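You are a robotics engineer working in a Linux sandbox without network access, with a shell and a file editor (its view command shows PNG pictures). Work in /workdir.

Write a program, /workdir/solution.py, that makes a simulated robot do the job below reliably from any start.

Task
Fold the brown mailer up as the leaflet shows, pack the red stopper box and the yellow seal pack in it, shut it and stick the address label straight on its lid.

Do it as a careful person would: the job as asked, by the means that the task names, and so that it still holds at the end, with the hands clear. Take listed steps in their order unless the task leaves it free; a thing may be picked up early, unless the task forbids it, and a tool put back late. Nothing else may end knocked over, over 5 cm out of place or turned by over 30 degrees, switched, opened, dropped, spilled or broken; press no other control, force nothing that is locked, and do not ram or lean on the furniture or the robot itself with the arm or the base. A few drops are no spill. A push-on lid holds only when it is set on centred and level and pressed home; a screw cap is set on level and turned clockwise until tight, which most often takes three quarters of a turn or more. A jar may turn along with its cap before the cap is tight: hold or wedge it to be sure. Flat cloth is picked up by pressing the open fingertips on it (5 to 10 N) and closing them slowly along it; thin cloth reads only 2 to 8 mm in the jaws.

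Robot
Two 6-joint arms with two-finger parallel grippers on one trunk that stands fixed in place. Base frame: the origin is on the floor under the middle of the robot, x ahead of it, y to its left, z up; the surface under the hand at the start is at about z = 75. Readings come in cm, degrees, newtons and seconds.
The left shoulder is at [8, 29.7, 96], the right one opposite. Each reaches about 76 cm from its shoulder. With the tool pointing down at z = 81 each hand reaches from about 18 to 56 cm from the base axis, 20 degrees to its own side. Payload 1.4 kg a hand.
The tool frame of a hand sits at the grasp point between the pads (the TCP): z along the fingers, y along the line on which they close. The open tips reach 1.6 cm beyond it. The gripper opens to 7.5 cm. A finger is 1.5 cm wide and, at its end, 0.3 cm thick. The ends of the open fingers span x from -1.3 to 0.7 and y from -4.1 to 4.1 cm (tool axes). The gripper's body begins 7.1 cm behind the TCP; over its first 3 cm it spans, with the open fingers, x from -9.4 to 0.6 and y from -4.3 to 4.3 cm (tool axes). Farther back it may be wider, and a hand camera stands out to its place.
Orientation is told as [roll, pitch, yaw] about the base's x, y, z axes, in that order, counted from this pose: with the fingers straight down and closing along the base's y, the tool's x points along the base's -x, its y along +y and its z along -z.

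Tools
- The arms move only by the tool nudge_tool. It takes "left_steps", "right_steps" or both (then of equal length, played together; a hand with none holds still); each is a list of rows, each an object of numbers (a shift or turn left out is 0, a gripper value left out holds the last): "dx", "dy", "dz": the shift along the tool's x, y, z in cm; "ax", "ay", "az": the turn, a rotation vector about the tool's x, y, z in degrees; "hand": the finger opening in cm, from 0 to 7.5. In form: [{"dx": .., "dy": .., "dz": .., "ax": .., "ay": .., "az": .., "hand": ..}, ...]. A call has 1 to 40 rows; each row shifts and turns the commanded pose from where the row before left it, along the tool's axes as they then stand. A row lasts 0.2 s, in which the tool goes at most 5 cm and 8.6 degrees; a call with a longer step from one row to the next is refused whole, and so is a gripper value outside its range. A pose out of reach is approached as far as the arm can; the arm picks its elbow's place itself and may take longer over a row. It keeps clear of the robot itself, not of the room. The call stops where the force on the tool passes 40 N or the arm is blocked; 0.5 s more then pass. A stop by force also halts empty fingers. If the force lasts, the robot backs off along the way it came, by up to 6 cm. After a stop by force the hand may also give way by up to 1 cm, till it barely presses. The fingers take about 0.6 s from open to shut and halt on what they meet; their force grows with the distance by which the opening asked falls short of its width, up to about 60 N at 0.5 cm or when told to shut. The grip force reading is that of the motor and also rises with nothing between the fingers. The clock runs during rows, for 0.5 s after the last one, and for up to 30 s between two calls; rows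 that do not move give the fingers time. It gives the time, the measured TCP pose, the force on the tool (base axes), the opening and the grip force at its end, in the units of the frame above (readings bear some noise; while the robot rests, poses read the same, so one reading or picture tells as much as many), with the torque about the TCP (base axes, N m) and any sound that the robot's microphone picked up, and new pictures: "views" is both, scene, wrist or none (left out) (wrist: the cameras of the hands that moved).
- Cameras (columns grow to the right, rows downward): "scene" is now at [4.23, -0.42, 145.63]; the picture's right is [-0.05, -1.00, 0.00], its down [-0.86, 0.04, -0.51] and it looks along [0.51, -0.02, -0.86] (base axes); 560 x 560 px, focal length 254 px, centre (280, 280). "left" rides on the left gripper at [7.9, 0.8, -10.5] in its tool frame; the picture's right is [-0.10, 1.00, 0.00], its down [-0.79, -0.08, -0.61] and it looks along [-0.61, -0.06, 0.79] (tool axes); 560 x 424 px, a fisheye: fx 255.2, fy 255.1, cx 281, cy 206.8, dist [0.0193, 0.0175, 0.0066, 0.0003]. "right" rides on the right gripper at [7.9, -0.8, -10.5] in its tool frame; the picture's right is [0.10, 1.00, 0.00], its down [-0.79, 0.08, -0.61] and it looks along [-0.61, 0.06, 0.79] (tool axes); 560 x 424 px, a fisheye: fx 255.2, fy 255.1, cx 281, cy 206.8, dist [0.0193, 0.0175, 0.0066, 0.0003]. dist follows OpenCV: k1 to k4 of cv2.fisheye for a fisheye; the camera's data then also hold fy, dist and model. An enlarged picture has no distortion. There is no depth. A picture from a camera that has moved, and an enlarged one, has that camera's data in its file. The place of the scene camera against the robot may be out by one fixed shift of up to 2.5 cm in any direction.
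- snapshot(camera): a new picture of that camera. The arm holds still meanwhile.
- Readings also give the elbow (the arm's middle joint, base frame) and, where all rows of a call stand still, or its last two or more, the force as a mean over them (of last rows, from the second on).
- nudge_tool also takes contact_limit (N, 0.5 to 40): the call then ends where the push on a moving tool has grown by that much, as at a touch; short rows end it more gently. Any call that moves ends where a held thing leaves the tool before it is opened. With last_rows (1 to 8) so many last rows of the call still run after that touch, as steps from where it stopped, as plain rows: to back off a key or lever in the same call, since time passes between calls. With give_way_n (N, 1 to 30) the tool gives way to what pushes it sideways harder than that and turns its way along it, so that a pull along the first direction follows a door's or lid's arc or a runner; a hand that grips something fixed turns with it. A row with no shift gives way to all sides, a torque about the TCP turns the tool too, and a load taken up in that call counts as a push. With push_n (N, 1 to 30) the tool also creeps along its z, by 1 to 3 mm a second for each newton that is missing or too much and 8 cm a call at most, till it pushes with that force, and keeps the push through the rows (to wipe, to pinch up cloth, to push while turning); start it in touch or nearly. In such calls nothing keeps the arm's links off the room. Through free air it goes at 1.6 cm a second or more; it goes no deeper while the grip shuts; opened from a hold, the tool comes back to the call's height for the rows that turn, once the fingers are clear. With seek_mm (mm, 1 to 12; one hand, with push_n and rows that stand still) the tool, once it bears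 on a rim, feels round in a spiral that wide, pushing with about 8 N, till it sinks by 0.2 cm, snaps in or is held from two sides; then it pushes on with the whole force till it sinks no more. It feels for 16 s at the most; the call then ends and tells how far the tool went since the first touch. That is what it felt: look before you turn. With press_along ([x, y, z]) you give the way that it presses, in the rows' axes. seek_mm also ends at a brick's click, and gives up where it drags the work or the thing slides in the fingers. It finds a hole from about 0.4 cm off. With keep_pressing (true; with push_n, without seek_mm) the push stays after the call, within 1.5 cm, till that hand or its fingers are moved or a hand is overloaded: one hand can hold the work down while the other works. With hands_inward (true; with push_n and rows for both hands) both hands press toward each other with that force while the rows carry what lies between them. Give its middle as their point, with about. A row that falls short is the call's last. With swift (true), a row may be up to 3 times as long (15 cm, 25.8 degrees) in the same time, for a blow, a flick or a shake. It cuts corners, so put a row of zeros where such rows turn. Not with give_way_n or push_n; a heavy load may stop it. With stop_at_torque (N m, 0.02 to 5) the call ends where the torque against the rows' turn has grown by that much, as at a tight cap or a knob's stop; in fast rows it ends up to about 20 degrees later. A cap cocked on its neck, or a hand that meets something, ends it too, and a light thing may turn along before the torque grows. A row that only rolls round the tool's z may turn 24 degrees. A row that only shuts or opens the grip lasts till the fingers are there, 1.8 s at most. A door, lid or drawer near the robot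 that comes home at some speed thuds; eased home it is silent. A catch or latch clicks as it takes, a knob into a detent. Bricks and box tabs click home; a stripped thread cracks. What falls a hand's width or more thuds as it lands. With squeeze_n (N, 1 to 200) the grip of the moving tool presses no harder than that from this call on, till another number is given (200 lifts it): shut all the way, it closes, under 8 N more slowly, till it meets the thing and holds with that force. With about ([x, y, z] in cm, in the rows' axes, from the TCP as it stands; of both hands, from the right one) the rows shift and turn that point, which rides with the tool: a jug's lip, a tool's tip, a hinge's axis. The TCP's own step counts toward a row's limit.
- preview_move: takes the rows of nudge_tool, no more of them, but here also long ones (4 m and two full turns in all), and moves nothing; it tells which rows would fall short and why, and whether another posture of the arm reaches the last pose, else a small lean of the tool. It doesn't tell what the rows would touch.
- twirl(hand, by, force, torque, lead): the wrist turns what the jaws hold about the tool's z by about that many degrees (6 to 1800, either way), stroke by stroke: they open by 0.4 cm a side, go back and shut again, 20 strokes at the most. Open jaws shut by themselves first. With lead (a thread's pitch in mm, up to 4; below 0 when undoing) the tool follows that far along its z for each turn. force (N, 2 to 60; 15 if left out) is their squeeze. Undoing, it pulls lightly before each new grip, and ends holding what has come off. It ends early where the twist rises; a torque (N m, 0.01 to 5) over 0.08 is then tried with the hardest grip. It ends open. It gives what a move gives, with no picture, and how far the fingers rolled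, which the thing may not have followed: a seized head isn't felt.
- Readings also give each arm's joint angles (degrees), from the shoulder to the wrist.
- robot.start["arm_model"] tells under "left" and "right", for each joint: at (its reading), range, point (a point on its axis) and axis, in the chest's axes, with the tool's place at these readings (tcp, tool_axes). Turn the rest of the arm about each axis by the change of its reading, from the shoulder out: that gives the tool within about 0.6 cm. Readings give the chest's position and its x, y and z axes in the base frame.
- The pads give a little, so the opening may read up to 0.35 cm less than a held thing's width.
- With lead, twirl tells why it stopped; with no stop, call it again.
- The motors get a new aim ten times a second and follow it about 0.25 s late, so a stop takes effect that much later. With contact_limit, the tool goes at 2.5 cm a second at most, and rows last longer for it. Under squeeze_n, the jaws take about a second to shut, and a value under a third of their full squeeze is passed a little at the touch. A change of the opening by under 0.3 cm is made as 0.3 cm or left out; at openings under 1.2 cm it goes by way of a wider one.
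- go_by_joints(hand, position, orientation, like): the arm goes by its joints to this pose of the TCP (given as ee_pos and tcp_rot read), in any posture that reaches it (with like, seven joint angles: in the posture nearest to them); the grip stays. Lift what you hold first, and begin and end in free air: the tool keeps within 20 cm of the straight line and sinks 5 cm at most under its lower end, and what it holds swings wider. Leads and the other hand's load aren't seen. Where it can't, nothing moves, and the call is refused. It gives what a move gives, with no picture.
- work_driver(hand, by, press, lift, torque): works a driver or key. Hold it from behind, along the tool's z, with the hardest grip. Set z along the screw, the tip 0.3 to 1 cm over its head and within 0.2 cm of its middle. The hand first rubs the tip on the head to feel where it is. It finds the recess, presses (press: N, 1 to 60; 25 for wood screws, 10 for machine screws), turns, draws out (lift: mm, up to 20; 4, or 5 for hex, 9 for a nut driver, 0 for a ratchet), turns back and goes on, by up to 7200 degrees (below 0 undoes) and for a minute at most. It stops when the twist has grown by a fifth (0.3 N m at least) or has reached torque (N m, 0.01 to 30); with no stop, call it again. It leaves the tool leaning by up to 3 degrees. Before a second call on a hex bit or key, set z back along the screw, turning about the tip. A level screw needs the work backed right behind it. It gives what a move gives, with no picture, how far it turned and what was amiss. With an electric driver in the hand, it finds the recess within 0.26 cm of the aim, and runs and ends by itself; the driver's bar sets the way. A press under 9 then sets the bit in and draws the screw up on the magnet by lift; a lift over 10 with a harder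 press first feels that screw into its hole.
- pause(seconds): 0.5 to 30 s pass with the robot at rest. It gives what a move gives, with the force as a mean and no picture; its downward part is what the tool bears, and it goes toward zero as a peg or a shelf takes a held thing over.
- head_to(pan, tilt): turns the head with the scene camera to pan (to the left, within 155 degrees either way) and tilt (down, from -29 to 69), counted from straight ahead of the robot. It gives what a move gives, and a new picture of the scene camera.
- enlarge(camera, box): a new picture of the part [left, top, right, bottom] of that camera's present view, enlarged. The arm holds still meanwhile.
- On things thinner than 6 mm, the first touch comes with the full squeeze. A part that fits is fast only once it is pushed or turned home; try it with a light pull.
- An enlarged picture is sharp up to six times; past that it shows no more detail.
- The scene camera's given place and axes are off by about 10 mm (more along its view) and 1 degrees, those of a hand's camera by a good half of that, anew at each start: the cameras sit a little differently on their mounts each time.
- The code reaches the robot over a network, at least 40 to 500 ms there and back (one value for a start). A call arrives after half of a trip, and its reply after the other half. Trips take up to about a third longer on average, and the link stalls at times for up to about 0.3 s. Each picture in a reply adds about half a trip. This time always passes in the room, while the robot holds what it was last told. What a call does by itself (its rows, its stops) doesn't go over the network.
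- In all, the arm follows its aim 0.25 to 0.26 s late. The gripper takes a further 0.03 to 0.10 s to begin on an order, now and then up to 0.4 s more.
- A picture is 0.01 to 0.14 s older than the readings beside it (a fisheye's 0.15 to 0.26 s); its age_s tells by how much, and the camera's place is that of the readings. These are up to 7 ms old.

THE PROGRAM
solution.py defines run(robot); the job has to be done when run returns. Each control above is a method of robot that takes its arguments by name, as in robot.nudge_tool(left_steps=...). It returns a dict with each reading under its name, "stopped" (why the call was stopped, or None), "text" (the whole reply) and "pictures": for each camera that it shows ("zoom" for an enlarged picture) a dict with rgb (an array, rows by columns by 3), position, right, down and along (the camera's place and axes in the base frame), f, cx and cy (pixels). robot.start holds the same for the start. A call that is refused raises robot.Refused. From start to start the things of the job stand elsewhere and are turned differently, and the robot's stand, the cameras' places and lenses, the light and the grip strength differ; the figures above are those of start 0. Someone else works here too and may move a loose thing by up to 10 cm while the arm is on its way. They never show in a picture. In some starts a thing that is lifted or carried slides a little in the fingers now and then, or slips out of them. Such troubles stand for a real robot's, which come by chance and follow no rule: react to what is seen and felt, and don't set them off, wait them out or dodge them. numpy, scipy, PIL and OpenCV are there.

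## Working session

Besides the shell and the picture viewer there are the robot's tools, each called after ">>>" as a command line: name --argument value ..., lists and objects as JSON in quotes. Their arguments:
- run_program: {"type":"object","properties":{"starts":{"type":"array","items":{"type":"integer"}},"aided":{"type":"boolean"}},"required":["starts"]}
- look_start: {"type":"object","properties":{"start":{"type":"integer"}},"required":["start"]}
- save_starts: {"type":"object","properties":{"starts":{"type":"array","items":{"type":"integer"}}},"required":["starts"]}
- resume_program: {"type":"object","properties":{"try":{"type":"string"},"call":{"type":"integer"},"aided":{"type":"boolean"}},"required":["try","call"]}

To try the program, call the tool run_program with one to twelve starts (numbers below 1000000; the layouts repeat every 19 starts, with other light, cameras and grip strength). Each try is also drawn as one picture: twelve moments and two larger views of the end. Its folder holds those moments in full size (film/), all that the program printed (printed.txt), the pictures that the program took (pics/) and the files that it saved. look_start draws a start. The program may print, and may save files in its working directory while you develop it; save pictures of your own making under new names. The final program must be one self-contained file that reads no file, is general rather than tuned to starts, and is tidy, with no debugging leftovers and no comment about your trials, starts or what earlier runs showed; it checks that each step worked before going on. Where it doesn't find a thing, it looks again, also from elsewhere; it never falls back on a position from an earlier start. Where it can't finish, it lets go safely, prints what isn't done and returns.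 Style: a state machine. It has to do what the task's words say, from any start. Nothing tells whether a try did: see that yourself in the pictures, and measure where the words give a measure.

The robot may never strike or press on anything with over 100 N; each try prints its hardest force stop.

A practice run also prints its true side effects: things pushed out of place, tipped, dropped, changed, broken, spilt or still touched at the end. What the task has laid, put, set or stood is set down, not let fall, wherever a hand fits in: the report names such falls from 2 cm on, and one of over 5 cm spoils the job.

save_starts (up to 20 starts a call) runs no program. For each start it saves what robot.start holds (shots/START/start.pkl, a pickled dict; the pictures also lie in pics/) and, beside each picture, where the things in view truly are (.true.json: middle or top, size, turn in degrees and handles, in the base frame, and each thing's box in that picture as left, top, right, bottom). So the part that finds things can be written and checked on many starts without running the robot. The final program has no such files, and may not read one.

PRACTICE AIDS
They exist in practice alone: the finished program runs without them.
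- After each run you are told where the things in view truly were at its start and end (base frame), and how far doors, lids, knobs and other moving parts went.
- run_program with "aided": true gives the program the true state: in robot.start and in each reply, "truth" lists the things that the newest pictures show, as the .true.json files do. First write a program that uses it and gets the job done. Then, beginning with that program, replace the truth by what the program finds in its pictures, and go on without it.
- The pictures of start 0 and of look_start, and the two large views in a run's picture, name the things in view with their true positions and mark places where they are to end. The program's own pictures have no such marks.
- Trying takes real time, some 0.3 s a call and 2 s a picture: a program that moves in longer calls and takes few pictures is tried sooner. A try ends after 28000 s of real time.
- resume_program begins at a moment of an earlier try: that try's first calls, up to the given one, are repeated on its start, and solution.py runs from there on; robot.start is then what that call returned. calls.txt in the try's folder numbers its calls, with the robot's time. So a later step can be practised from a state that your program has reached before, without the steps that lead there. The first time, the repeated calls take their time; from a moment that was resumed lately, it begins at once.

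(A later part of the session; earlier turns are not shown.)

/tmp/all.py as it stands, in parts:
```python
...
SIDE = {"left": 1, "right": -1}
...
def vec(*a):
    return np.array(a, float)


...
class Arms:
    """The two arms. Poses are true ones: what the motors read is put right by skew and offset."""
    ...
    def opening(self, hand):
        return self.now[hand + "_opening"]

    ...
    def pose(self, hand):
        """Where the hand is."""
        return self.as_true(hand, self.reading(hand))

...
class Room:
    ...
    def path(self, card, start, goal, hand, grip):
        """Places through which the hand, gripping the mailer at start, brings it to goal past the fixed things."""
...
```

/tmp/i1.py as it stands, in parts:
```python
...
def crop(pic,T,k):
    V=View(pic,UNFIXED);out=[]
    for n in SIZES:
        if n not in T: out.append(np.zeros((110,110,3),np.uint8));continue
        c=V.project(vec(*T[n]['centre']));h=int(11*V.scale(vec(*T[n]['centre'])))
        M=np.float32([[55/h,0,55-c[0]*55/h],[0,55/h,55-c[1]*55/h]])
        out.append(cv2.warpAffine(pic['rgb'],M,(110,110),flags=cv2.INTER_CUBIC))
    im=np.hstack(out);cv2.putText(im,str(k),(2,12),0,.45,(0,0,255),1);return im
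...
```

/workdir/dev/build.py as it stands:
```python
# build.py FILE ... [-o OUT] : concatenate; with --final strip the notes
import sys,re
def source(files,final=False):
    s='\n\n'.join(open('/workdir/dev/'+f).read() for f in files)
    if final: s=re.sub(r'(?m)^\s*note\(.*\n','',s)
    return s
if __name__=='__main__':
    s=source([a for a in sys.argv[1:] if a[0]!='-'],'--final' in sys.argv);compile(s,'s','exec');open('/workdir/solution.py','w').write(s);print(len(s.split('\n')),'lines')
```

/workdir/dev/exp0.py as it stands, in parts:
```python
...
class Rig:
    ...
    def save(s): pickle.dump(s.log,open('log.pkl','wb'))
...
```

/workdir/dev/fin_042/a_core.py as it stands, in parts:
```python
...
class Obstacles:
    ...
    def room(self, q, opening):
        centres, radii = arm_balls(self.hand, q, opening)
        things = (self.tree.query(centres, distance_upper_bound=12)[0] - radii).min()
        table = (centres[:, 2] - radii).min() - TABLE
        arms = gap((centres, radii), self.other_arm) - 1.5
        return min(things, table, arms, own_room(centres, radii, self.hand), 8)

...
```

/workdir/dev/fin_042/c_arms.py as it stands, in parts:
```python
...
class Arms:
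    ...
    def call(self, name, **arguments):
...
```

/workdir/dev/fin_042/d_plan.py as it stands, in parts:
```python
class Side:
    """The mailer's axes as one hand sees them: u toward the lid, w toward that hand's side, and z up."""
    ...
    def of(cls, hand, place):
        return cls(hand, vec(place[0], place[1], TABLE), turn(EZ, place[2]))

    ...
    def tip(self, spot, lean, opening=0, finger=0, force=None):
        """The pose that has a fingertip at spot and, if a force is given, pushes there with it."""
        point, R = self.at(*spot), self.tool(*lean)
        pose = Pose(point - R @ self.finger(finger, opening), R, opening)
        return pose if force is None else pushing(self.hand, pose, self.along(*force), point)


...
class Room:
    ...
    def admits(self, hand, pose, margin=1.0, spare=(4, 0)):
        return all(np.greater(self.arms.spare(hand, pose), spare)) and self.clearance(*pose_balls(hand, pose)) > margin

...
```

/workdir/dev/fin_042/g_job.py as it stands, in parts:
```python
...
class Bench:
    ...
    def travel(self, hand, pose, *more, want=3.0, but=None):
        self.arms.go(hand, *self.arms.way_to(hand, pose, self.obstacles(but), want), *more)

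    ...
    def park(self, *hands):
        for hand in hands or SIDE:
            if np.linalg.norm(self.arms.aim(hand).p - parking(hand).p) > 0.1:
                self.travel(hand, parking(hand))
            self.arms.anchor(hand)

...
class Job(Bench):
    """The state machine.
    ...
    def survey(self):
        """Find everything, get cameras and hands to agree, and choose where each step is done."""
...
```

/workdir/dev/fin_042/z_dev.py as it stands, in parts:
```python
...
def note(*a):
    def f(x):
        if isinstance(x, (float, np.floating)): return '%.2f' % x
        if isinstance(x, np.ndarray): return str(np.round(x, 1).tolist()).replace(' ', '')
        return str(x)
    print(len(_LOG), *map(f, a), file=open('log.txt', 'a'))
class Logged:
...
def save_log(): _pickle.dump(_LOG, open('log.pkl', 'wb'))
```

View /tmp/a.png

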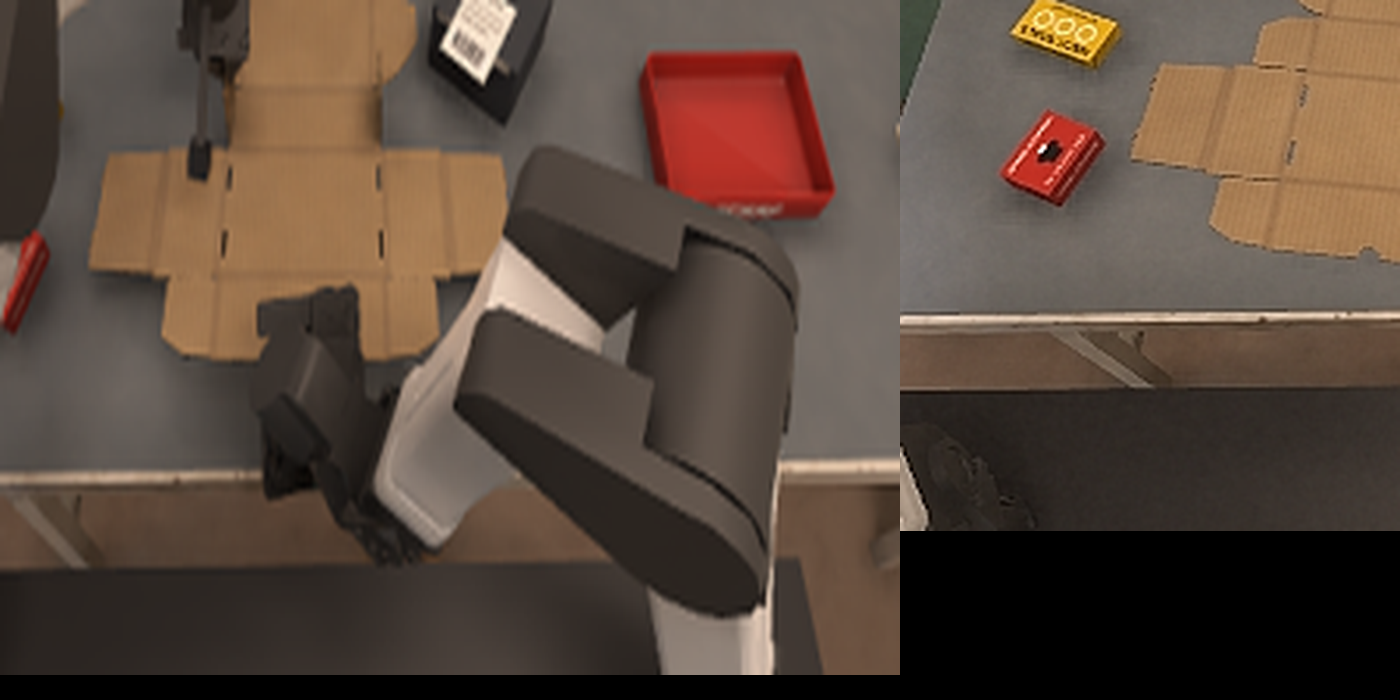

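```bash
cd /workdir/dev; cat > /tmp/a.py <<'E'
import sys;sys.argv=sys.argv[:1]
exec(open('/workdir/dev/rp.py').read().split("if __name__")[0])
np.set_printoptions(suppress=True,precision=1,linewidth=200)
import glob
for run in sorted(glob.glob('/workdir/runs/042_start*')):
    if not os.path.exists(run+'/log.pkl'): continue
    L=pickle.load(open(run+'/log.pkl','rb'));S=pickle.load(open(run+'/states.pkl','rb'));d=S[max(S)][1]
    class R_: start=d['now'];Refused=Exception
    A=Arms(R_);A.skew,A.offset=d['skew'],d['offset']
    out={h:[] for h in SIDE}
    for c,(n,k,r) in enumerate(L[:135]):
        if n!='nudge_tool': continue
        A.now.update(r)
        for h in SIDE:
            if h+'_steps' in k:
                P=A.pose(h);o=A.opening(h)
                z=min((P.p+P.R@vec(x,s*(o/2+.25),1.6))[2] for x in(.6,-.6) for s in(1,-1))-75
                if z<1.9: out[h].append('%d:%.1f/%.0f%s'%(c+1,z,r[h+'_ft_force'][2],'!' if r['stopped'] else ''))
    print(run[-3:],'R off',d['offset']['right'][2].round(1),d['skew']['right'],' '.join(out['right']))
E
sed -i '1s/^/import os\n/' /tmp/a.py; python /tmp/a.py; grep -n "def calibrate" -A42 fin/e_eyes.py; grep -n "def sight" -A22 fin/e_eyes.py
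```

```text
381 R off -0.1 [-1.2  0.4  0.4  0.4 -1.1 -0. ] 34:1.6/0 35:-0.1/4 36:-0.1/5 45:1.7/0 46:-0.1/14 67:1.6/2 68:-0.1/2 69:1.3/2 72:1.0/2 73:0.8/3 91:1.6/1 97:1.1/-4 100:1.6/0 106:1.9/21
382 R off 0.1 [ 0.9 -0.6 -0.6 -0.6  0.7 -0.5] 48:1.8/0 49:0.1/15 102:1.4/0 103:0.2/3 104:1.6/2 107:1.2/1 108:1.0/5
384 R off -0.3 [-1.3  1.3  1.3  1.3 -1.2  1.1] 33:1.7/1 34:0.2/16 69:1.5/0 70:0.2/4 71:1.3/3 74:1.0/0 75:1.1/4 93:1.5/0! 94:1.5/0 95:1.5/0 114:1.5/0! 115:1.5/-0 116:1.5/1
386 R off 0.2 [-0.1 -0.9 -0.9 -0.9  0.1 -1.9] 33:0.2/16
387 R off 0.0 [ 0.5 -0.2 -0.2 -0.2  2.4 -2.3] 45:1.6/1 46:0.2/16 67:1.4/-0 68:0.2/3 69:1.5/2 72:1.2/1 73:1.0/4 93:1.5/0 99:1.4/-3 102:1.7/1 108:1.5/14
389 R off 0.2 [-0.9 -0.7 -0.7 -0.7 -0.2 -0.3] 45:1.8/1 46:0.2/15 67:1.4/0 68:0.2/3 69:1.6/2 72:1.4/0 73:1.0/4 91:1.4/1 97:1.5/-5 100:1.7/1 106:1.6/15
390 R off -0.1 [-0.1  0.3  0.3  0.3  0.9 -3.7] 62:1.5/0 63:-0.0/3 64:1.6/2 67:1.3/-1 68:0.8/1 92:1.8/1 93:0.1/15 119:1.6/1 125:1.5/-2 128:1.7/2 134:1.8/18
391 R off -0.0 [-1.   0.   0.   0.   2.2  0.1] 46:1.8/2 47:0.2/14 68:1.6/0 69:0.1/4 70:1.3/2 73:1.2/1 74:0.9/3 92:1.0/0 98:1.3/-4 101:1.6/0 107:1.6/14
392 R off 0.3 [-0.7 -1.2 -1.2 -1.2  0.5  0.8] 
393 R off -0.1 [-0.1  0.4  0.4  0.4 -1.2  2.5] 48:1.8/0 49:0.0/15 84:1.5/1 85:-0.0/3 86:1.5/2 89:1.2/1 90:0.9/2
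395 R off -0.1 [-0.4  0.5  0.5  0.5  1.7 -1.4] 
397 R off 0.1 [-1.6 -0.3 -0.3 -0.3 -1.3  1.1] 62:1.5/0 63:-0.1/15 100:1.7/1 101:0.0/3 102:1.6/3 105:1.2/-0 106:0.9/3 124:1.4/0 130:1.1/-3 133:1.6/1
218:    def calibrate(self, sightings):
219-        """Put the hands' readings and the scene camera right, so that they agree. Gives the shift of the scene."""
220-        shifts = {}
221-        for hand, seen in sightings.items():
222-            # The motors tell the height well, so an error in height is the camera's, along its view.
223-            rows = np.vstack([np.c_[EX, EY, one.ray] for one in seen])
224-            shifts[hand] = np.linalg.lstsq(rows, np.concatenate([one.shift for one in seen]), rcond=None)[0] * (1, 1, 0)
225-        common = np.mean(list(shifts.values()), 0)
226-        for hand, seen in sightings.items():
227-            rows = np.vstack([one.axes.T for one in seen] + [np.eye(6) / 6])
228-            turns = np.concatenate([one.turn for one in seen] + [np.zeros(6)])
229-            self.arms.skew[hand] = np.linalg.lstsq(rows, turns, rcond=None)[0]
230-            # A hand that is pitched against its reading also lies a little higher or lower than that.
231-            self.arms.offset[hand] = (shifts[hand] - common) / 2 - 0.085 * self.arms.skew[hand][1:4].sum() * EZ
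232-            self.hand_cameras[hand] = np.median([one.tip for one in seen], 0), seen[0].tint
233-            note("calibrated", hand, self.arms.skew[hand], self.arms.offset[hand], common, rows @ self.arms.skew[hand] - turns)
234-        self.correct(np.eye(3), common, np.zeros(3))
235-        return -common
236-
237-    def item_near(self, name, mailer, centre):
238-        for _ in range(2):
239-            item, worth = Patch(self.close(vec(*centre[:2], TABLE), 26), name, centre, mailer).fit(lying(name))
240-            note("item", name, item.place, item.size[2], worth)
241-            if worth < 0.4 or np.abs(item.place[:2] - centre[:2]).max() < 4:
242-                break
243-            centre = item.place
244-        return item if worth > 0.6 else None
245-
246-    def item_below(self, hand, name, mailer, item):
247-        """Where a hand's camera shows an item against the fingers, if it shows it near its expected place."""
248-        picture = self.arms.call("snapshot", camera=hand)["pictures"][hand]
249-        read, true, (error, tint) = self.arms.reading(hand), self.arms.pose(hand), self.hand_cameras[hand]
250-        T = true.R @ read.R.T
251-        view = View(picture, (T, true.p - T @ (read.p + read.R @ error)), self.arms.cover(), tint)
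252-        seen, worth = Patch(view, name, item.place, mailer).fit([item.size], (0.4, 0.25, 0.25))
253-        off = (seen.place - item.place) @ turn(EZ, item.place[2])
254-        off[2] = wrap(2 * off[2]) / 2
255-        note("below", name, item.place, off, worth)
256-        if worth < 0.6 or not near(off, 0, (3.5, 3, 15)):
257-            return None
258-        return item._replace(place=item.place + turn(EZ, item.place[2]) @ (off * (0.5, 1, 1)))
259-
260-    def find_item(self, name, mailer):
201:    def sight(self, hand, blank):
202-        """What a hand's camera tells over the flat blank: how the hand is truly turned and shifted."""
203-        pose = self.arms.reading(hand)
204-        view = View(self.arms.call("snapshot", camera=hand)["pictures"][hand], UNFIXED, self.arms.cover())
205-        shapes = [blank, locate(view, blank, 6, range(-9, 10, 3))[1]]
206-        shapes = [refine(view, s, (2, 2, 1, 4, 4, 4), {}, (1.5, 1.2, 1, 0.8, 0.6, 0.4, 0.25))[0] for s in shapes]
207-        shapes = [refine(view, s, (2, 2, 2, 4, 4, 4), {}, (0.25, 0.15, 0.1, 0.1))[0] for s in shapes]
208-        shape = max(shapes, key=lambda s: agreement(view, s))
209-        T = blank.M @ shape.M.T
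210-        error = fingertip_error(view, pose)
211-        tcp = T @ (pose.p + error - shape.origin) + blank.origin
212-        note("sight", hand, share_met(view, shape), rotvec(T), tcp - pose.p, error @ pose.R)
213-        if share_met(view, shape) < 0.35 or np.linalg.norm(rotvec(T)) > 12:
214-            return None
215-        ray = unit(pose.p + pose.R @ LOW_CORNER - view.position)
216-        return Sighting(joint_axes(hand, pose), rotvec(T), tcp - pose.p, ray, error @ pose.R, view.tint)
217-
218-    def calibrate(self, sightings):
219-        """Put the hands' readings and the scene camera right, so that they agree. Gives the shift of the scene."""
220-        shifts = {}
221-        for hand, seen in sightings.items():
222-            # The motors tell the height well, so an error in height is the camera's, along its view.
223-            rows = np.vstack([np.c_[EX, EY, one.ray] for one in seen])
```

```bash
cd /workdir/dev; python - <<'E'
import pickle,numpy as np
L=pickle.load(open('/workdir/runs/042_start384/log.pkl','rb'))
for c,(n,k,r) in enumerate(L):
    if r.get('stopped'):
        for cc in (c-2,c):
            r=L[cc][2];print(cc+1,r['time'],r['right_ee_pos'],r['right_tcp_rot'],r['right_joint angles'],r['right_elbow'],r['right_ft_force'],r['right_moment'],r['right_opening'])
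        print({a:b for a,b in r.items() if 'left' not in a and 'right' not in a and a!='pictures' and a!='truth'}, len(k['right_steps']))
L=pickle.load(open('/workdir/runs/042_start381/log.pkl','rb'))
for cc in (94,96):
    r=L[cc][2];print(cc+1,r['time'],r['right_ee_pos'],r['right_tcp_rot'],r['right_joint angles'],r['right_elbow'],r['right_ft_force'],r['right_moment'],r['right_opening'])
E
grep -n "^9[0-3] " /workdir/runs/042_start384/calls.txt; grep -h -A6 "raise_front_wall 1" /workdir/runs/040_start23/log.txt | head -3;  awk '/== raise_front_wall 1/{f=1} f' /workdir/runs/040_start23/log.txt | head -20 | cut -c1-150
```

```text
91 187.5 [29.33, 1.9, 86.12] [-49.8, -16.0, 105.7] [70.1, 15.9, 0.0, 134.7, -14.1, 121.2, -40.8] [9.1, -21.29, 121.38] [0.2, -1.4, 0.5] [0.02, 0.02, 0.02] 7.49
93 191.6 [32.14, 1.99, 80.84] [-49.4, -15.9, 106.9] [65.1, 27.9, 0.0, 135.1, -28.6, 116.6, -45.8] [12.0, -17.0, 119.3] [0.6, -0.1, 0.3] [0.01, 0.05, 0.02] 7.49
{'stopped': 'stopped in row 11 (right hand): the force on the tool passed its limit at 40 N (the readings are from after the stop); the commanded pose is now the measured one', 'time': 191.6, 'chest position': [0.0, 0.0, 96.01], 'chest axes': [[1.0, 0.0, 0.0], [0.0, 1.0, 0.0], [0.0, 0.0, 1.0]], 'head pan, tilt': [-0.1, 62.0], '2.59 times; it has an f, cx and cy of its own': '', 'taken': '', '2.86 times; it has an f, cx and cy of its own': '', '7.18 times; it has an f, cx and cy of its own': '', '7.00 times; it has an f, cx and cy of its own': '', '6.36 times; it has an f, cx and cy of its own': '', '2.77 times; it has an f, cx and cy of its own': '', '2.69 times; it has an f, cx and cy of its own': '', '2.83 times; it has an f, cx and cy of its own': '', 'stops so far': '1, the hardest at 40 N'} 11
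112 223.5 [29.71, 1.7, 86.51] [-49.7, -16.2, 105.8] [69.2, 14.9, 0.0, 134.8, -13.7, 120.3, -41.5] [9.1, -21.8, 121.49] [0.8, -0.5, 0.4] [0.02, 0.01, 0.04] 7.45
114 227.5 [32.34, 1.82, 80.87] [-49.6, -15.6, 107.5] [64.7, 27.9, 0.0, 135.5, -29.4, 116.1, -46.8] [12.1, -17.02, 119.3] [0.0, 0.5, 0.5] [0.01, 0.05, 0.0] 7.45
{'stopped': 'stopped in row 11 (right hand): the force on the tool passed its limit at 40 N (the readings are from after the stop); the commanded pose is now the measured one', 'time': 227.5, 'chest position': [0.0, 0.0, 96.01], 'chest axes': [[1.0, 0.0, 0.0], [0.0, 1.0, 0.0], [0.0, 0.0, 1.0]], 'head pan, tilt': [-0.1, 62.0], '2.59 times; it has an f, cx and cy of its own': '', 'taken': '', '2.86 times; it has an f, cx and cy of its own': '', '7.18 times; it has an f, cx and cy of its own': '', '7.00 times; it has an f, cx and cy of its own': '', '6.36 times; it has an f, cx and cy of its own': '', '2.77 times; it has an f, cx and cy of its own': '', '2.69 times; it has an f, cx and cy of its own': '', '2.83 times; it has an f, cx and cy of its own': '', 'stops so far': '2, the hardest at 40 N'} 11
135 260.5 [29.41, 1.22, 86.21] [-49.9, -15.8, 106.3] [69.5, 14.5, 0.0, 136.5, -15.1, 120.5, -42.0] [9.0, -21.91, 121.62] [0.3, -1.0, 0.8] [0.0, 0.02, 0.03] 7.49
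137 264.4 [31.19, 1.34, 80.88] [-49.9, -14.8, 108.0] [66.4, 26.8, 0.0, 137.7, -29.8, 117.5, -46.4] [11.59, -17.3, 119.6] [0.1, 0.4, -0.2] [-0.01, 0.03, -0.04] 7.49
{'stopped': 'stopped in row 10 (right hand): the force on the tool passed its limit at 40 N (the readings are from after the stop); the commanded pose is now the measured one', 'time': 264.4, 'chest position': [0.0, 0.0, 96.01], 'chest axes': [[1.0, 0.0, 0.0], [0.0, 1.0, 0.0], [0.0, 0.0, 1.0]], 'head pan, tilt': [-0.1, 62.0], '2.59 times; it has an f, cx and cy of its own': '', 'taken': '', '2.86 times; it has an f, cx and cy of its own': '', '7.18 times; it has an f, cx and cy of its own': '', '7.00 times; it has an f, cx and cy of its own': '', '6.36 times; it has an f, cx and cy of its own': '', '2.77 times; it has an f, cx and cy of its own': '', '2.69 times; it has an f, cx and cy of its own': '', '2.83 times; it has an f, cx and cy of its own': '', 'stops so far': '3, the hardest at 40 N'} 11
156 296.0 [30.17, 0.78, 86.32] [-50.2, -15.8, 106.6] [67.8, 14.0, 0.0, 137.3, -16.4, 119.3, -43.7] [9.18, -22.22, 121.59] [-0.2, 2.7, -0.2] [-0.04, -0.01, -0.04] 7.49
158 299.3 [31.45, 0.53, 80.84] [-50.3, -15.5, 106.4] [65.6, 26.4, 0.0, 139.0, -31.2, 118.1, -45.5] [11.71, -17.51, 119.58] [0.3, 0.2, 1.0] [-0.02, 0.05, 0.02] 7.45
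{'stopped': 'stopped in row 8 (right hand): the force on the tool passed its limit at 40 N (the readings are from after the stop); the commanded pose is now the measured one', 'time': 299.3, 'chest position': [0.0, 0.0, 96.01], 'chest axes': [[1.0, 0.0, 0.0001], [0.0, 1.0, 0.0], [-0.0001, 0.0, 1.0]], 'head pan, tilt': [-0.1, 62.0], '2.59 times; it has an f, cx and cy of its own': '', 'taken': '', '2.86 times; it has an f, cx and cy of its own': '', '7.18 times; it has an f, cx and cy of its own': '', '7.00 times; it has an f, cx and cy of its own': '', '6.36 times; it has an f, cx and cy of its own': '', '2.77 times; it has an f, cx and cy of its own': '', '2.69 times; it has an f, cx and cy of its own': '', '2.83 times; it has an f, cx and cy of its own': '', 'stops so far': '4, the hardest at 40 N'} 11
95 216.2 [34.82, 0.85, 80.65] [-48.2, -14.4, 105.6] [60.4, 28.9, 0.0, 132.9, -26.8, 114.0, -48.8] [13.29, -17.21, 119.11] [-1.4, -0.8, -0.3] [0.0, 0.03, 0.04] 7.5
97 222.8 [35.64, 0.23, 80.26] [-47.8, -12.6, 104.9] [59.1, 30.0, 0.0, 132.0, -26.0, 114.3, -50.2] [13.82, -17.0, 118.91] [-3.9, -3.1, -3.5] [-0.02, -0.06, 0.16] 7.5
90:90 182.5 s enlarge
91:91 187.5 s nudge_tool
92:92 188.9 s nudge_tool
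93:93 191.6 s nudge_tool
85 == raise_front_wall 1 t 191.20
86   look 0.82 [34.1,1.8,0.4] front wall 1
87 item yellow seal pack [55.2,39.7,67.2] 1.80 1.00
85 == raise_front_wall 1 t 191.20
86   look 0.82 [34.1,1.8,0.4] front wall 1
87 item yellow seal pack [55.2,39.7,67.2] 1.80 1.00
88 item red stopper box [40.1,37.5,-23.7] 2.80 1.00
89    . l t198 tip [44.8,11.3,83.8] F [-2.3,2.5,-0.6] o 4.00
90   look 0.82 [34.1,1.8,0.4]
91    . l t200 tip [45.2,11.3,77.9] F [0.4,-0.1,0.5] o 4.00
92    . l t201 tip [45.3,11.4,77.9] F [1.0,0.1,0.9] o 0.20
93    . l t203 tip [48.9,14.2,77.8] F [-3.1,-0.1,0.7] o 0.20
94    . l t204 tip [52.5,13.4,77.9] F [-5.2,1.6,1.6] o 0.20
95   T M [41.1,3.0,75.2] 0.0 0
95   look 0.88 [41.1,4.0,-0.6]
96    . r t210 tip [28.7,2.0,84.9] F [0.5,-1.7,0.1] o 7.50
97    . l t212 tip [53.2,13.6,77.3] F [6.7,-3.0,-1.6] o 0.20
98   !! stopped stopped in row 8 (right hand): the force on the tool passed its limit at 40 N (the readings are from after the stop); the commanded po
98    . r t214 tip [29.9,2.3,79.9] F [-0.4,0.5,0.2] o 7.50
98 TROUBLE stopped in row 8 (right hand): the force on the tool passed its limit at 40 N (the readings are from after the stop); the commanded pose is
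99    . r t215 tip [29.9,2.3,79.9] F [-0.4,0.1,0.4] o 7.50
100    . r t215 tip [29.9,2.2,79.9] F [-0.7,0.1,-0.3] o 7.50
101   !! right hand out of reach, approached as far as the arm can row 2 (row 2: the arm would meet the robot's body; short by 0.5 cm and 0.0 degrees)
```

```bash
cd /workdir/runs/042_start384; python - <<'E'
from PIL import Image
a=Image.open('film.png');print(a.size)
a.crop((690,600,1230,1000)).resize((1350,1000),Image.LANCZOS).save('/tmp/a.png')
E
```

```text
(1280, 1000)
```

View /tmp/a.png

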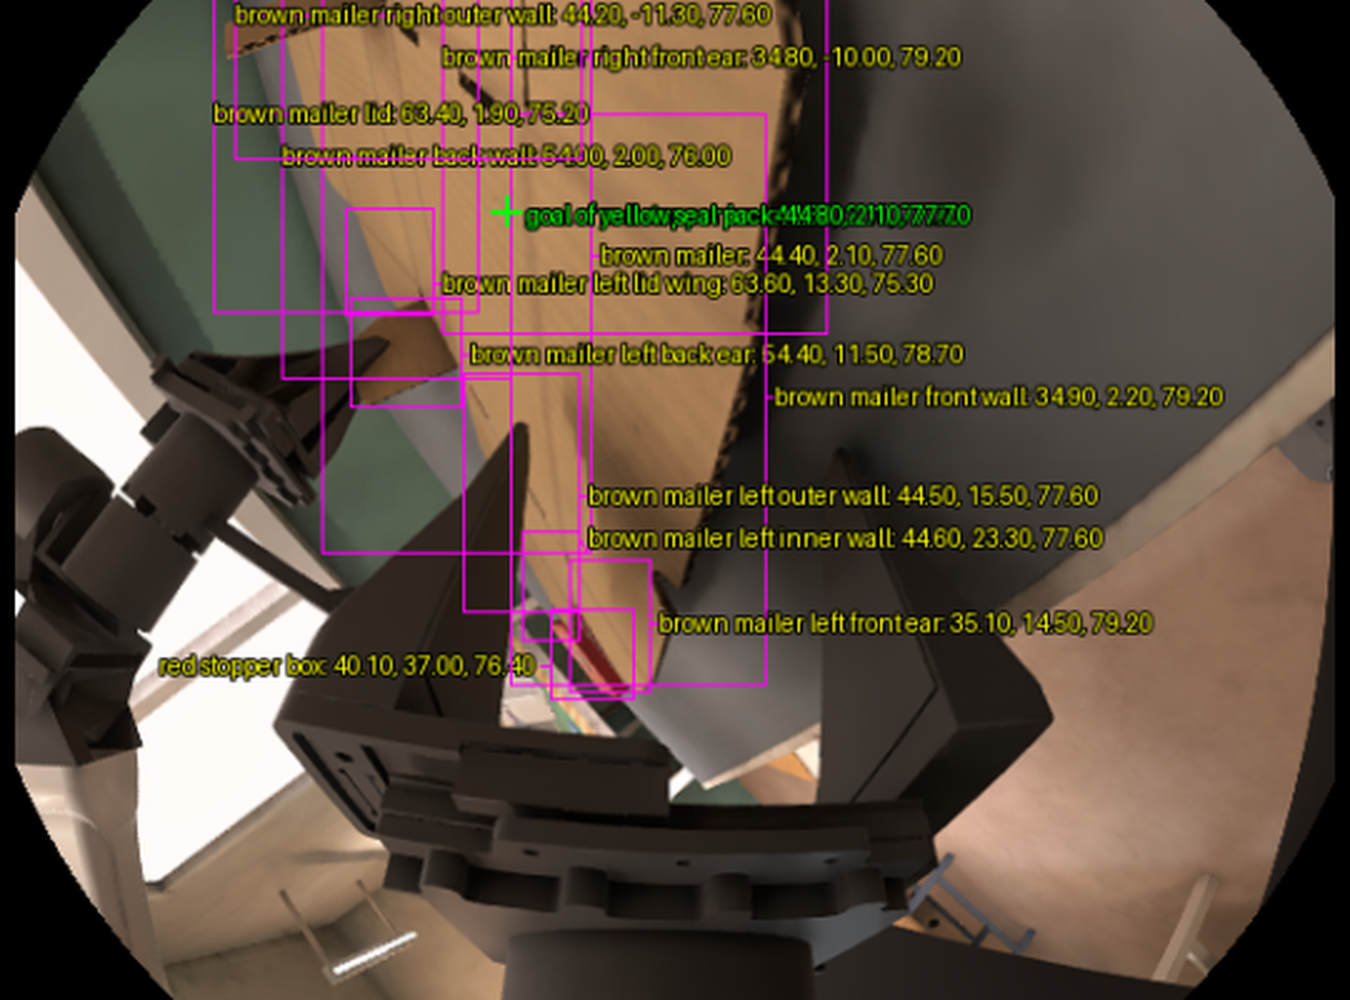

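```bash
cd /workdir/runs; for r in $(ls | cut -c1-3 | sort -u); do d=$(ls -d ${r}_* | head -1); echo -n "$r:$(ls -d ${r}_* | wc -l)x$(ls $d/pics 2>/dev/null | grep -c 'left.png\|right.png') "; done; echo; grep -h calibrated 040_start23/log.txt 042_start390/log.txt 042_start381/log.txt 042_start391/log.txt 042_start382/log.txt| cut -c1-110; cd ../dev; cat rp.py; sed -n 1,200p fin/e_eyes.py
```

```text
002:1x2 003:1x2 004:1x8 005:1x8 006:1x2 008:4x2 009:3x2 010:2x2 011:2x2 013:3x2 015:4x2 016:2x2 017:1x2 018:3x2 019:2x2 020:2x2 021:6x8 022:1x0 023:1x0 024:3x2 025:1x0 026:1x0 027:3x2 028:4x2 029:1x0 030:1x0 031:1x0 032:12x2 033:1x2 034:1x20 035:2x20 036:1x2 037:1x2 038:1x8 039:12x8 040:12x8 041:1x2 042:12x10 
19 calibrated left [-0.5,-2.1,-2.1,-2.1,0.2,0.3] [-0.0,-0.0,-0.0] [2.3,-2.4,0.0] [-0.1,0.1,0.2,0.4,0.1,-0.1,-0
19 calibrated right [-2.9,1.4,1.4,1.4,-1.4,1.3] [0.0,0.0,0.0] [2.3,-2.4,0.0] [0.3,-0.2,-0.2,-0.2,-0.0,0.1,-0.0
19 calibrated left [0.6,-0.6,-0.6,-0.6,-1.7,3.5] [-0.0,0.1,0.1] [0.5,-0.1,0.0] [0.0,-0.2,0.3,-0.0,0.2,-0.2,-0.
19 calibrated right [-0.1,0.3,0.3,0.3,0.9,-3.7] [0.0,-0.1,-0.1] [0.5,-0.1,0.0] [0.2,0.1,-0.1,-0.2,-0.1,0.2,0.1
19 calibrated left [1.7,1.3,1.3,1.3,1.4,0.6] [0.0,0.3,-0.3] [0.2,1.2,0.0] [-0.2,-0.0,0.4,0.4,0.2,-0.5,-0.4,-0.
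19 calibrated right [-1.2,0.4,0.4,0.4,-1.1,-0.0] [-0.0,-0.3,-0.1] [0.2,1.2,0.0] [-0.0,-0.2,-0.2,-0.8,-0.1,0.0,
19 calibrated left [-1.1,1.1,1.1,1.1,0.8,1.8] [-0.1,0.4,-0.3] [1.1,0.3,0.0] [-0.1,-0.1,-0.2,0.0,0.1,-0.0,0.1,-
19 calibrated right [-1.0,0.0,0.0,0.0,2.2,0.1] [0.1,-0.4,-0.0] [1.1,0.3,0.0] [0.5,0.0,-0.2,-0.8,0.2,0.1,0.5,-0
19 calibrated left [-1.5,0.9,0.9,0.9,-0.7,-2.1] [0.0,0.1,-0.2] [-1.4,-0.5,0.0] [-0.1,0.3,0.1,-0.2,-0.2,-0.2,0.
19 calibrated right [0.9,-0.6,-0.6,-0.6,0.7,-0.5] [-0.0,-0.1,0.1] [-1.4,-0.5,0.0] [0.1,0.3,-0.1,-0.2,0.1,0.2,0
# replay a logged run's survey offline: python rp.py RUN...
import sys,pickle,time,traceback;sys.path.insert(0,'/workdir/dev')
from build import source
_src=source(['fin/%s.py'%f for f in 'a_core b_shape c_arms d_plan e_eyes f_moves g_job'.split()]);open('/tmp/all.py','w').write(_src);exec(compile(_src,'/tmp/all.py','exec'))
def fmt(a): return ' '.join('%.2f'%x if isinstance(x,(float,np.floating)) else str(np.round(x,1).tolist()).replace(' ','') if isinstance(x,np.ndarray) else str(x) for x in a)
SHOW=('stations','TROUBLE','item','label','calibrated')
def note(*a):
    if a[0] in SHOW: print('    ',fmt(a)[:150])
class Replay:
    class Refused(Exception): pass
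    def __init__(s,L,i=0): s.L=L;s.i=i;s.start=dict(L[max(i-1,0)][2])
    def __getattr__(s,name):
        def call(**k):
            if name in('nudge_tool','go_by_joints'):
                j=s.i
                while j<len(s.L) and s.L[j][0] in('nudge_tool','go_by_joints'): j+=1
                s.i=j;return {**s.L[j-1][2],'stopped':None}
            for j in range(s.i,len(s.L)):
                n,a,r=s.L[j]
                if n==name and (n!='enlarge' or abs(np.array(a['box'])-k['box']).max()<14) and (n=='enlarge' or a==k):
                    if j<s.i+3: s.i=j+1
                    return r
            if name=='enlarge':
                p=dict([r for n,a,r in s.L[:s.i] if n=='head_to'][-1]['pictures']['scene']);l,t,r,b=k['box'];q=560/(r-l);print('     (upscaled)')
                p.update(rgb=cv2.resize(p['rgb'][t:b,l:r],(560,560),interpolation=cv2.INTER_CUBIC),f=p['f']*q,cx=(p['cx']-l)*q,cy=(p['cy']-t)*q);return dict(pictures=dict(zoom=p))
            return [r for n,a,r in s.L[:s.i] if n==name][-1]
        return call
def survey(run):
    L=pickle.load(open('/workdir/runs/%s/log.pkl'%run,'rb'));J=Job(Replay(L));J.park()
    try: J.survey()
    except Trouble as t: print('     TROUBLE',t)
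    return J,L
if __name__=='__main__':
    ROOMS=pickle.load(open('/workdir/dev/rooms.pkl','rb'))
    for run in sys.argv[1:]:
        print(run);t=time.time();J,L=survey(run);print('     %.0fs'%(time.time()-t))
        if J.room: ROOMS[int(run.split('start')[1])%19]=(J.room.outline,J.room.fixed)
    pickle.dump(ROOMS,open('/workdir/dev/rooms.pkl','wb'))
GAZES = ((0, 62), (22, 56), (-22, 56), (0, 48))
UNFIXED = (np.eye(3), np.zeros(3))
Sighting = namedtuple("Sighting", "axes turn shift ray tip tint")


def disc(radius):
    return cv2.getStructuringElement(cv2.MORPH_ELLIPSE, (2 * int(radius + 0.5) + 1,) * 2)


def ground(low, high, cell, height=0.0):
    """A grid of points over the table."""
    ticks = [np.arange(a, b, cell) for a, b in zip(low, high)]
    return np.stack(np.meshgrid(*ticks, [TABLE + height], indexing="ij"), -1)[:, :, 0]


def outside_of(outline, pixels):
    """How far each pixel lies outside the convex hull of the outline's points."""
    hull = outline[cv2.convexHull(outline.astype(np.float32), returnPoints=False)[:, 0]]
    normals = (np.roll(hull, -1, 0) - hull) @ vec((0, -1), (1, 0))
    normals /= np.linalg.norm(normals, axis=1, keepdims=True) + 1e-9
    return (pixels @ normals.T - (hull * normals).sum(1)).max(1)


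def overlay(view, mask, points, corners_at, guesses):
    """Move a convex thing, from the best of the guesses, till it covers what the mask shows at the points.

    Gives its parameters and the share of overlap.
    """
    pixels, shown = view.project(points), view.sample(mask.astype(np.float32), points[None])[0]

    def cover(x, blur):
        return expit(-outside_of(view.project(corners_at(x)), pixels) / view.scale(points[0]) / blur)

    x = min(guesses, key=lambda guess: np.abs(cover(guess, 0.3) - shown).sum())
    for blur in (0.3, 0.08):
        x = least_squares(lambda x: cover(x, blur) - shown, x, max_nfev=15, x_scale="jac").x
    covered = cover(x, 0.02)
    return x, np.minimum(covered, shown).sum() / max(np.maximum(covered, shown).sum(), 1)


def fingertip_error(view, pose):
    """How far from its expected place a hand's camera shows the tip of the shut fingers."""
    corner, across = pose.p + pose.R @ LOW_CORNER, pose.R[:, 1]
    out = unit(np.cross(across, corner - view.position))
    out *= np.sign(out @ pose.R[:, 2])
    a, b = np.meshgrid(np.arange(-2.5, 1.5, 0.04), np.arange(-1.6, 1.61, 0.04), indexing="ij")
    shifts = a[..., None] * out + b[..., None] * across
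    light = view.sample(view.light, corner + shifts)
    parts, _ = ndimage.label(light < np.percentile(light, (8, 70)).mean())
    finger = parts == np.bincount(parts[0][parts[0] > 0], minlength=1).argmax()
    top = np.flatnonzero(finger.any(1))[-4:]
    error = shifts[top][finger[top]].mean(0) + 0.06 * out
    return error if np.linalg.norm(error) < 1.3 else np.zeros(3)


def colour_of(view, name):
    """How much each pixel has the item's colour, from 0 to 1."""
    red, yellow = np.moveaxis(view.hues, 2, 0)
    if name.startswith("red"):
        return np.clip((red - 1.2 * np.abs(yellow) - 0.03) / 0.25, 0, 1)
    return np.clip((yellow - 1.6 * np.abs(red) - 0.03) / 0.25, 0, 1)


def in_sight(view, grid, mailer):
    """Where neither the robot nor the mailer hides a grid of points."""
    points = grid.reshape(-1, 3)
    return (view.shows(points) & (mailer.first_hit(view.position, points)[1] < 0)).reshape(grid.shape[:2])


class Patch:
    """The piece of a picture round a spot where an item may be.

    Glare can turn an item's top white, so it is known by its outline and by the colour of its sides.
    """
    CELL, HALF = 0.1, 14

    def __init__(self, view, name, centre, mailer):
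        grid = ground(centre[:2] - self.HALF, centre[:2] + self.HALF - self.CELL / 2, self.CELL, 3)
        self.centre, self.eye, self.corner = vec(*centre[:2], 0), view.position, grid[0, 0]
        self.logs, self.colour = view.sample(view.logs, grid), view.sample(colour_of(view, name), grid)
        seen = ndimage.binary_erosion(in_sight(view, grid[2::5, 2::5], mailer), border_value=1)
        self.seen = np.kron(seen, np.ones((5, 5), np.float32))
        light = self.logs.mean(2)
        bright = np.clip((light - min(np.median(light) + 0.1, 5.3)) / 0.15, 0, 1) * (view.sample(view.brown, grid) < 0.7)
        self.top = cv2.morphologyEx(np.maximum(self.colour, bright), cv2.MORPH_CLOSE, disc(5))

    def cells(self, points):
        rays = points - self.eye
        spots = self.eye[:2] + rays[..., :2] * (self.corner[2] - self.eye[2]) / rays[..., 2:]
        return tuple(np.clip((spots - self.corner[:2]) / self.CELL + 0.5, 0, len(self.seen) - 1).astype(int).T)

    def mean(self, values, cells, weights):
        """The mean of what is seen, where that is at least half."""
        weights = np.broadcast_to(weights, values.T.shape)
        seen = self.seen[cells].T * weights
        return (values.T * seen).sum(1) / np.maximum(seen.sum(1), 0.5 * weights.sum(1) + 1e-6)

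    def share(self, image, points, weights=1.0):
        cells = self.cells(points)
        return self.mean(image[cells], cells, weights)

    def edge(self, points, across, weights):
        inner, outer = self.cells(points - across), self.cells(points + across)
        change = np.abs(self.logs[inner] - self.logs[outer]).max(2)
        return self.mean(change / (change + 0.08), outer, weights)

    def likeness(self, size, spots, yaw, width):
        """How much the picture looks like a block with that yaw at each of the spots."""
        outline = np.c_[rectangle(-size[0] / 2, size[0] / 2, -size[1] / 2, size[1] / 2), np.zeros(4)] @ turn(EZ, yaw).T
        sides = [(np.linspace(a, b, int(np.linalg.norm(b - a) / 0.8) + 2)[1:-1], unit(np.cross(b - a, EZ)))
                 for a, b in zip(outline, np.roll(outline, -1, 0))]
        out = np.vstack([np.broadcast_to(normal, points.shape) for points, normal in sides])
        foot, up = np.vstack([points for points, _ in sides]) + spots[:, None] + EZ * TABLE, EZ * size[2]
        facing = np.maximum(((self.eye - foot) * out).sum(2), 0)
        rim, inset = foot + (facing == 0)[..., None] * up, foot + up - (0.2 + width) * out
        edges = self.edge(np.hstack([rim, foot + up]), width * np.vstack([out, out]),
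                          np.hstack([np.ones_like(facing), 0.4 * (facing > 0)]))
        coloured = np.maximum(self.share(self.colour, foot + up / 2, facing), self.share(self.colour, inset))
        return (edges * np.minimum(0.3 + coloured, 1) + 0.5 * (self.share(self.top, inset) - 1)
                - 0.3 * self.share(self.colour, rim + (0.3 + width) * out))

    def fit(self, sizes, widths=(0.4, 0.25, 0.25, 0.15)):
        """The item of one of these sizes that suits the picture best, and how well it does."""
        fits = []
        for i, size in enumerate(sizes):
            place, steps, turns = self.centre, np.arange(-4.8, 5, 0.6), np.arange(-90, 90, 10)
            for width in (0.4, *widths):
                spots = vec(*place[:2], 0) + [(a, b, 0) for a in steps for b in steps]
                worths = np.array([self.likeness(size, spots, place[2] + angle, width) for angle in turns])
                worths -= 0.005 * np.linalg.norm(spots - self.centre, axis=1)
                j, k = np.unravel_index(worths.argmax(), worths.shape)
                place = vec(*spots[k, :2], place[2] + turns[j])
                steps, turns = np.linspace(-1.5, 1.5, 7) * width, np.linspace(-25, 25, 9) * width
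            fits.append((Item(place, size), worths.max() - 0.1 * i))
        return max(fits, key=lambda fit: fit[1])


def lying(name):
    """An item's sizes when it lies flat and when it stands on its long side."""
    length, width, thickness = SIZES[name]
    return (length, width, thickness), (length, thickness, width)


class Eyes:
    """The cameras, and how to find the things of the job in their pictures."""

    def __init__(self, arms):
        self.arms, self.fix, self.tint, self.overview = arms, UNFIXED, None, None
        self.gaze, self.hand_cameras = GAZES[0], {}

    def view(self, picture):
        return View(picture, self.fix, self.arms.cover(), self.tint)

    def wide(self, gaze=None):
        pan, tilt = gaze or self.gaze
        picture = self.arms.call("head_to", pan=pan, tilt=tilt)["pictures"]["scene"]
        if self.tint is None:
            self.tint = View(picture, self.fix).tint
        self.overview = self.view(picture)
        return self.overview

    def search(self, finder, *arguments):
        """Try a finder on a new wide picture and, if need be, with the head turned elsewhere."""
        for gaze in dict.fromkeys((self.gaze, *GAZES)):
            self.wide(gaze)
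            found = finder(*arguments)
            if found is not None:
                break
        if gaze != self.gaze:
            self.wide()
        return found

    def close(self, point, size):
        """An enlarged picture, size cm wide, round a point."""
        half = min(round(size / 2 * self.overview.scale(point)), 279)
        left, top = (int(x) for x in np.clip(self.overview.project(point) - half, 0, 559 - 2 * half))
        reply = self.arms.call("enlarge", camera="scene", box=[left, top, left + 2 * half, top + 2 * half])
        return self.view(reply["pictures"]["zoom"])

    def correct(self, T, start, end):
        """Put the camera right, so that what it showed at start it shows at end, turned by T."""
        R, shift = self.fix
        self.fix = T @ R, T @ (shift - start) + end
        self.overview = View(self.overview.picture, self.fix, self.overview.arms, self.tint)

    def find_blank(self):
        """The flat blank. Its size and flatness also tell the camera's height and tilt."""
        worth, shape = locate(self.overview, Shape(vec(38, 2, TABLE), np.eye(3), {}), 20, range(-180, 180, 5))
        if worth < 0.25:
            return None
        view = self.close(shape.origin + 8 * shape.M[:, 0], 68)
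        shape = refine(view, shape, (3, 3, 2, 1, 1, 4), {}, (1.0, 0.6, 0.4, 0.25, 0.15, 0.1))[0]
        note("blank", worth, share_met(view, shape), shape.origin, rotvec(shape.M))
        if share_met(view, shape) < 0.3:
            return None
        T = from_rotvec(np.degrees(np.cross(shape.M[:, 2], EZ)))
        origin = (view.position + T @ (shape.origin - view.position)) * vec(1, 1, 0) + EZ * TABLE
        self.correct(T, shape.origin, origin)
        return Shape(origin, turn(EZ, heading(T @ shape.M[:, 0])), {})
```

```bash
cd /workdir/dev; cat > /tmp/z_exp.py <<'E'
def run(robot):
    robot = Logged(robot); job = Job(robot)
    try:
        job.park(); job.plan = lambda: None; job.survey()
        x0, y0, _ = job.place
        LIST = [((-8, 0, 8), (90, 0, 45, 20)), ((-2, 0, 8), (90, 0, 45, 20)), ((-4, 2, 9), (70, 35, 5)), ((4, 8, 14), (90, 27, 0)), ((0, 0, 9), (25, 25, 8)),
                ((0, 14, 9), (0, 40, 15)), ((0, 8, 10), (0, 45, 32)), ((2, 6, 9), (0, 0, 30)), ((8, 8, 9), (0, 0, 45)), ((14, 8, 9), (0, 0, 32)), ((5, 0, 12), (0, -10, 20)),
                ((3, 8, 9), (0, 0, 0)), ((-8, 10, 9), (0, 0, 10)), ((-7, 10, 9), (-90, 0, 0))]
        for hand in SIDE:
            for spot, lean in LIST:
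                pose = Side.of(hand, vec(np.clip(x0, 36, 44), np.clip(y0, -4, 6), 0)).tip(spot, lean)
                if job.room.admits(hand, pose, 2, (5, 0)):
                    try:
                        job.travel(hand, pose); job.arms.call("snapshot", camera=hand)
                    except Trouble as t: note("TROUBLE", t)
            job.park(hand)
    finally: save_log()
E
python build.py fin/a_core.py fin/b_shape.py fin/c_arms.py fin/d_plan.py fin/e_eyes.py fin/f_moves.py fin/z_dev.py fin/g_job.py /tmp/z_exp.py
```

```text
Traceback (most recent call last):
  File "/workdir/dev/build.py", line 8, in <module>
    s=source([a for a in sys.argv[1:] if a[0]!='-'],'--final' in sys.argv);compile(s,'s','exec');open('/workdir/solution.py','w').write(s);print(len(s.split('\n')),'lines')
  File "/workdir/dev/build.py", line 4, in source
    s='\n\n'.join(open('/workdir/dev/'+f).read() for f in files)
  File "/workdir/dev/build.py", line 4, in <genexpr>
    s='\n\n'.join(open('/workdir/dev/'+f).read() for f in files)
                  ~~~~^^^^^^^^^^^^^^^^^^^
FileNotFoundError: [Errno 2] No such file or directory: '/workdir/dev//tmp/z_exp.py'
```

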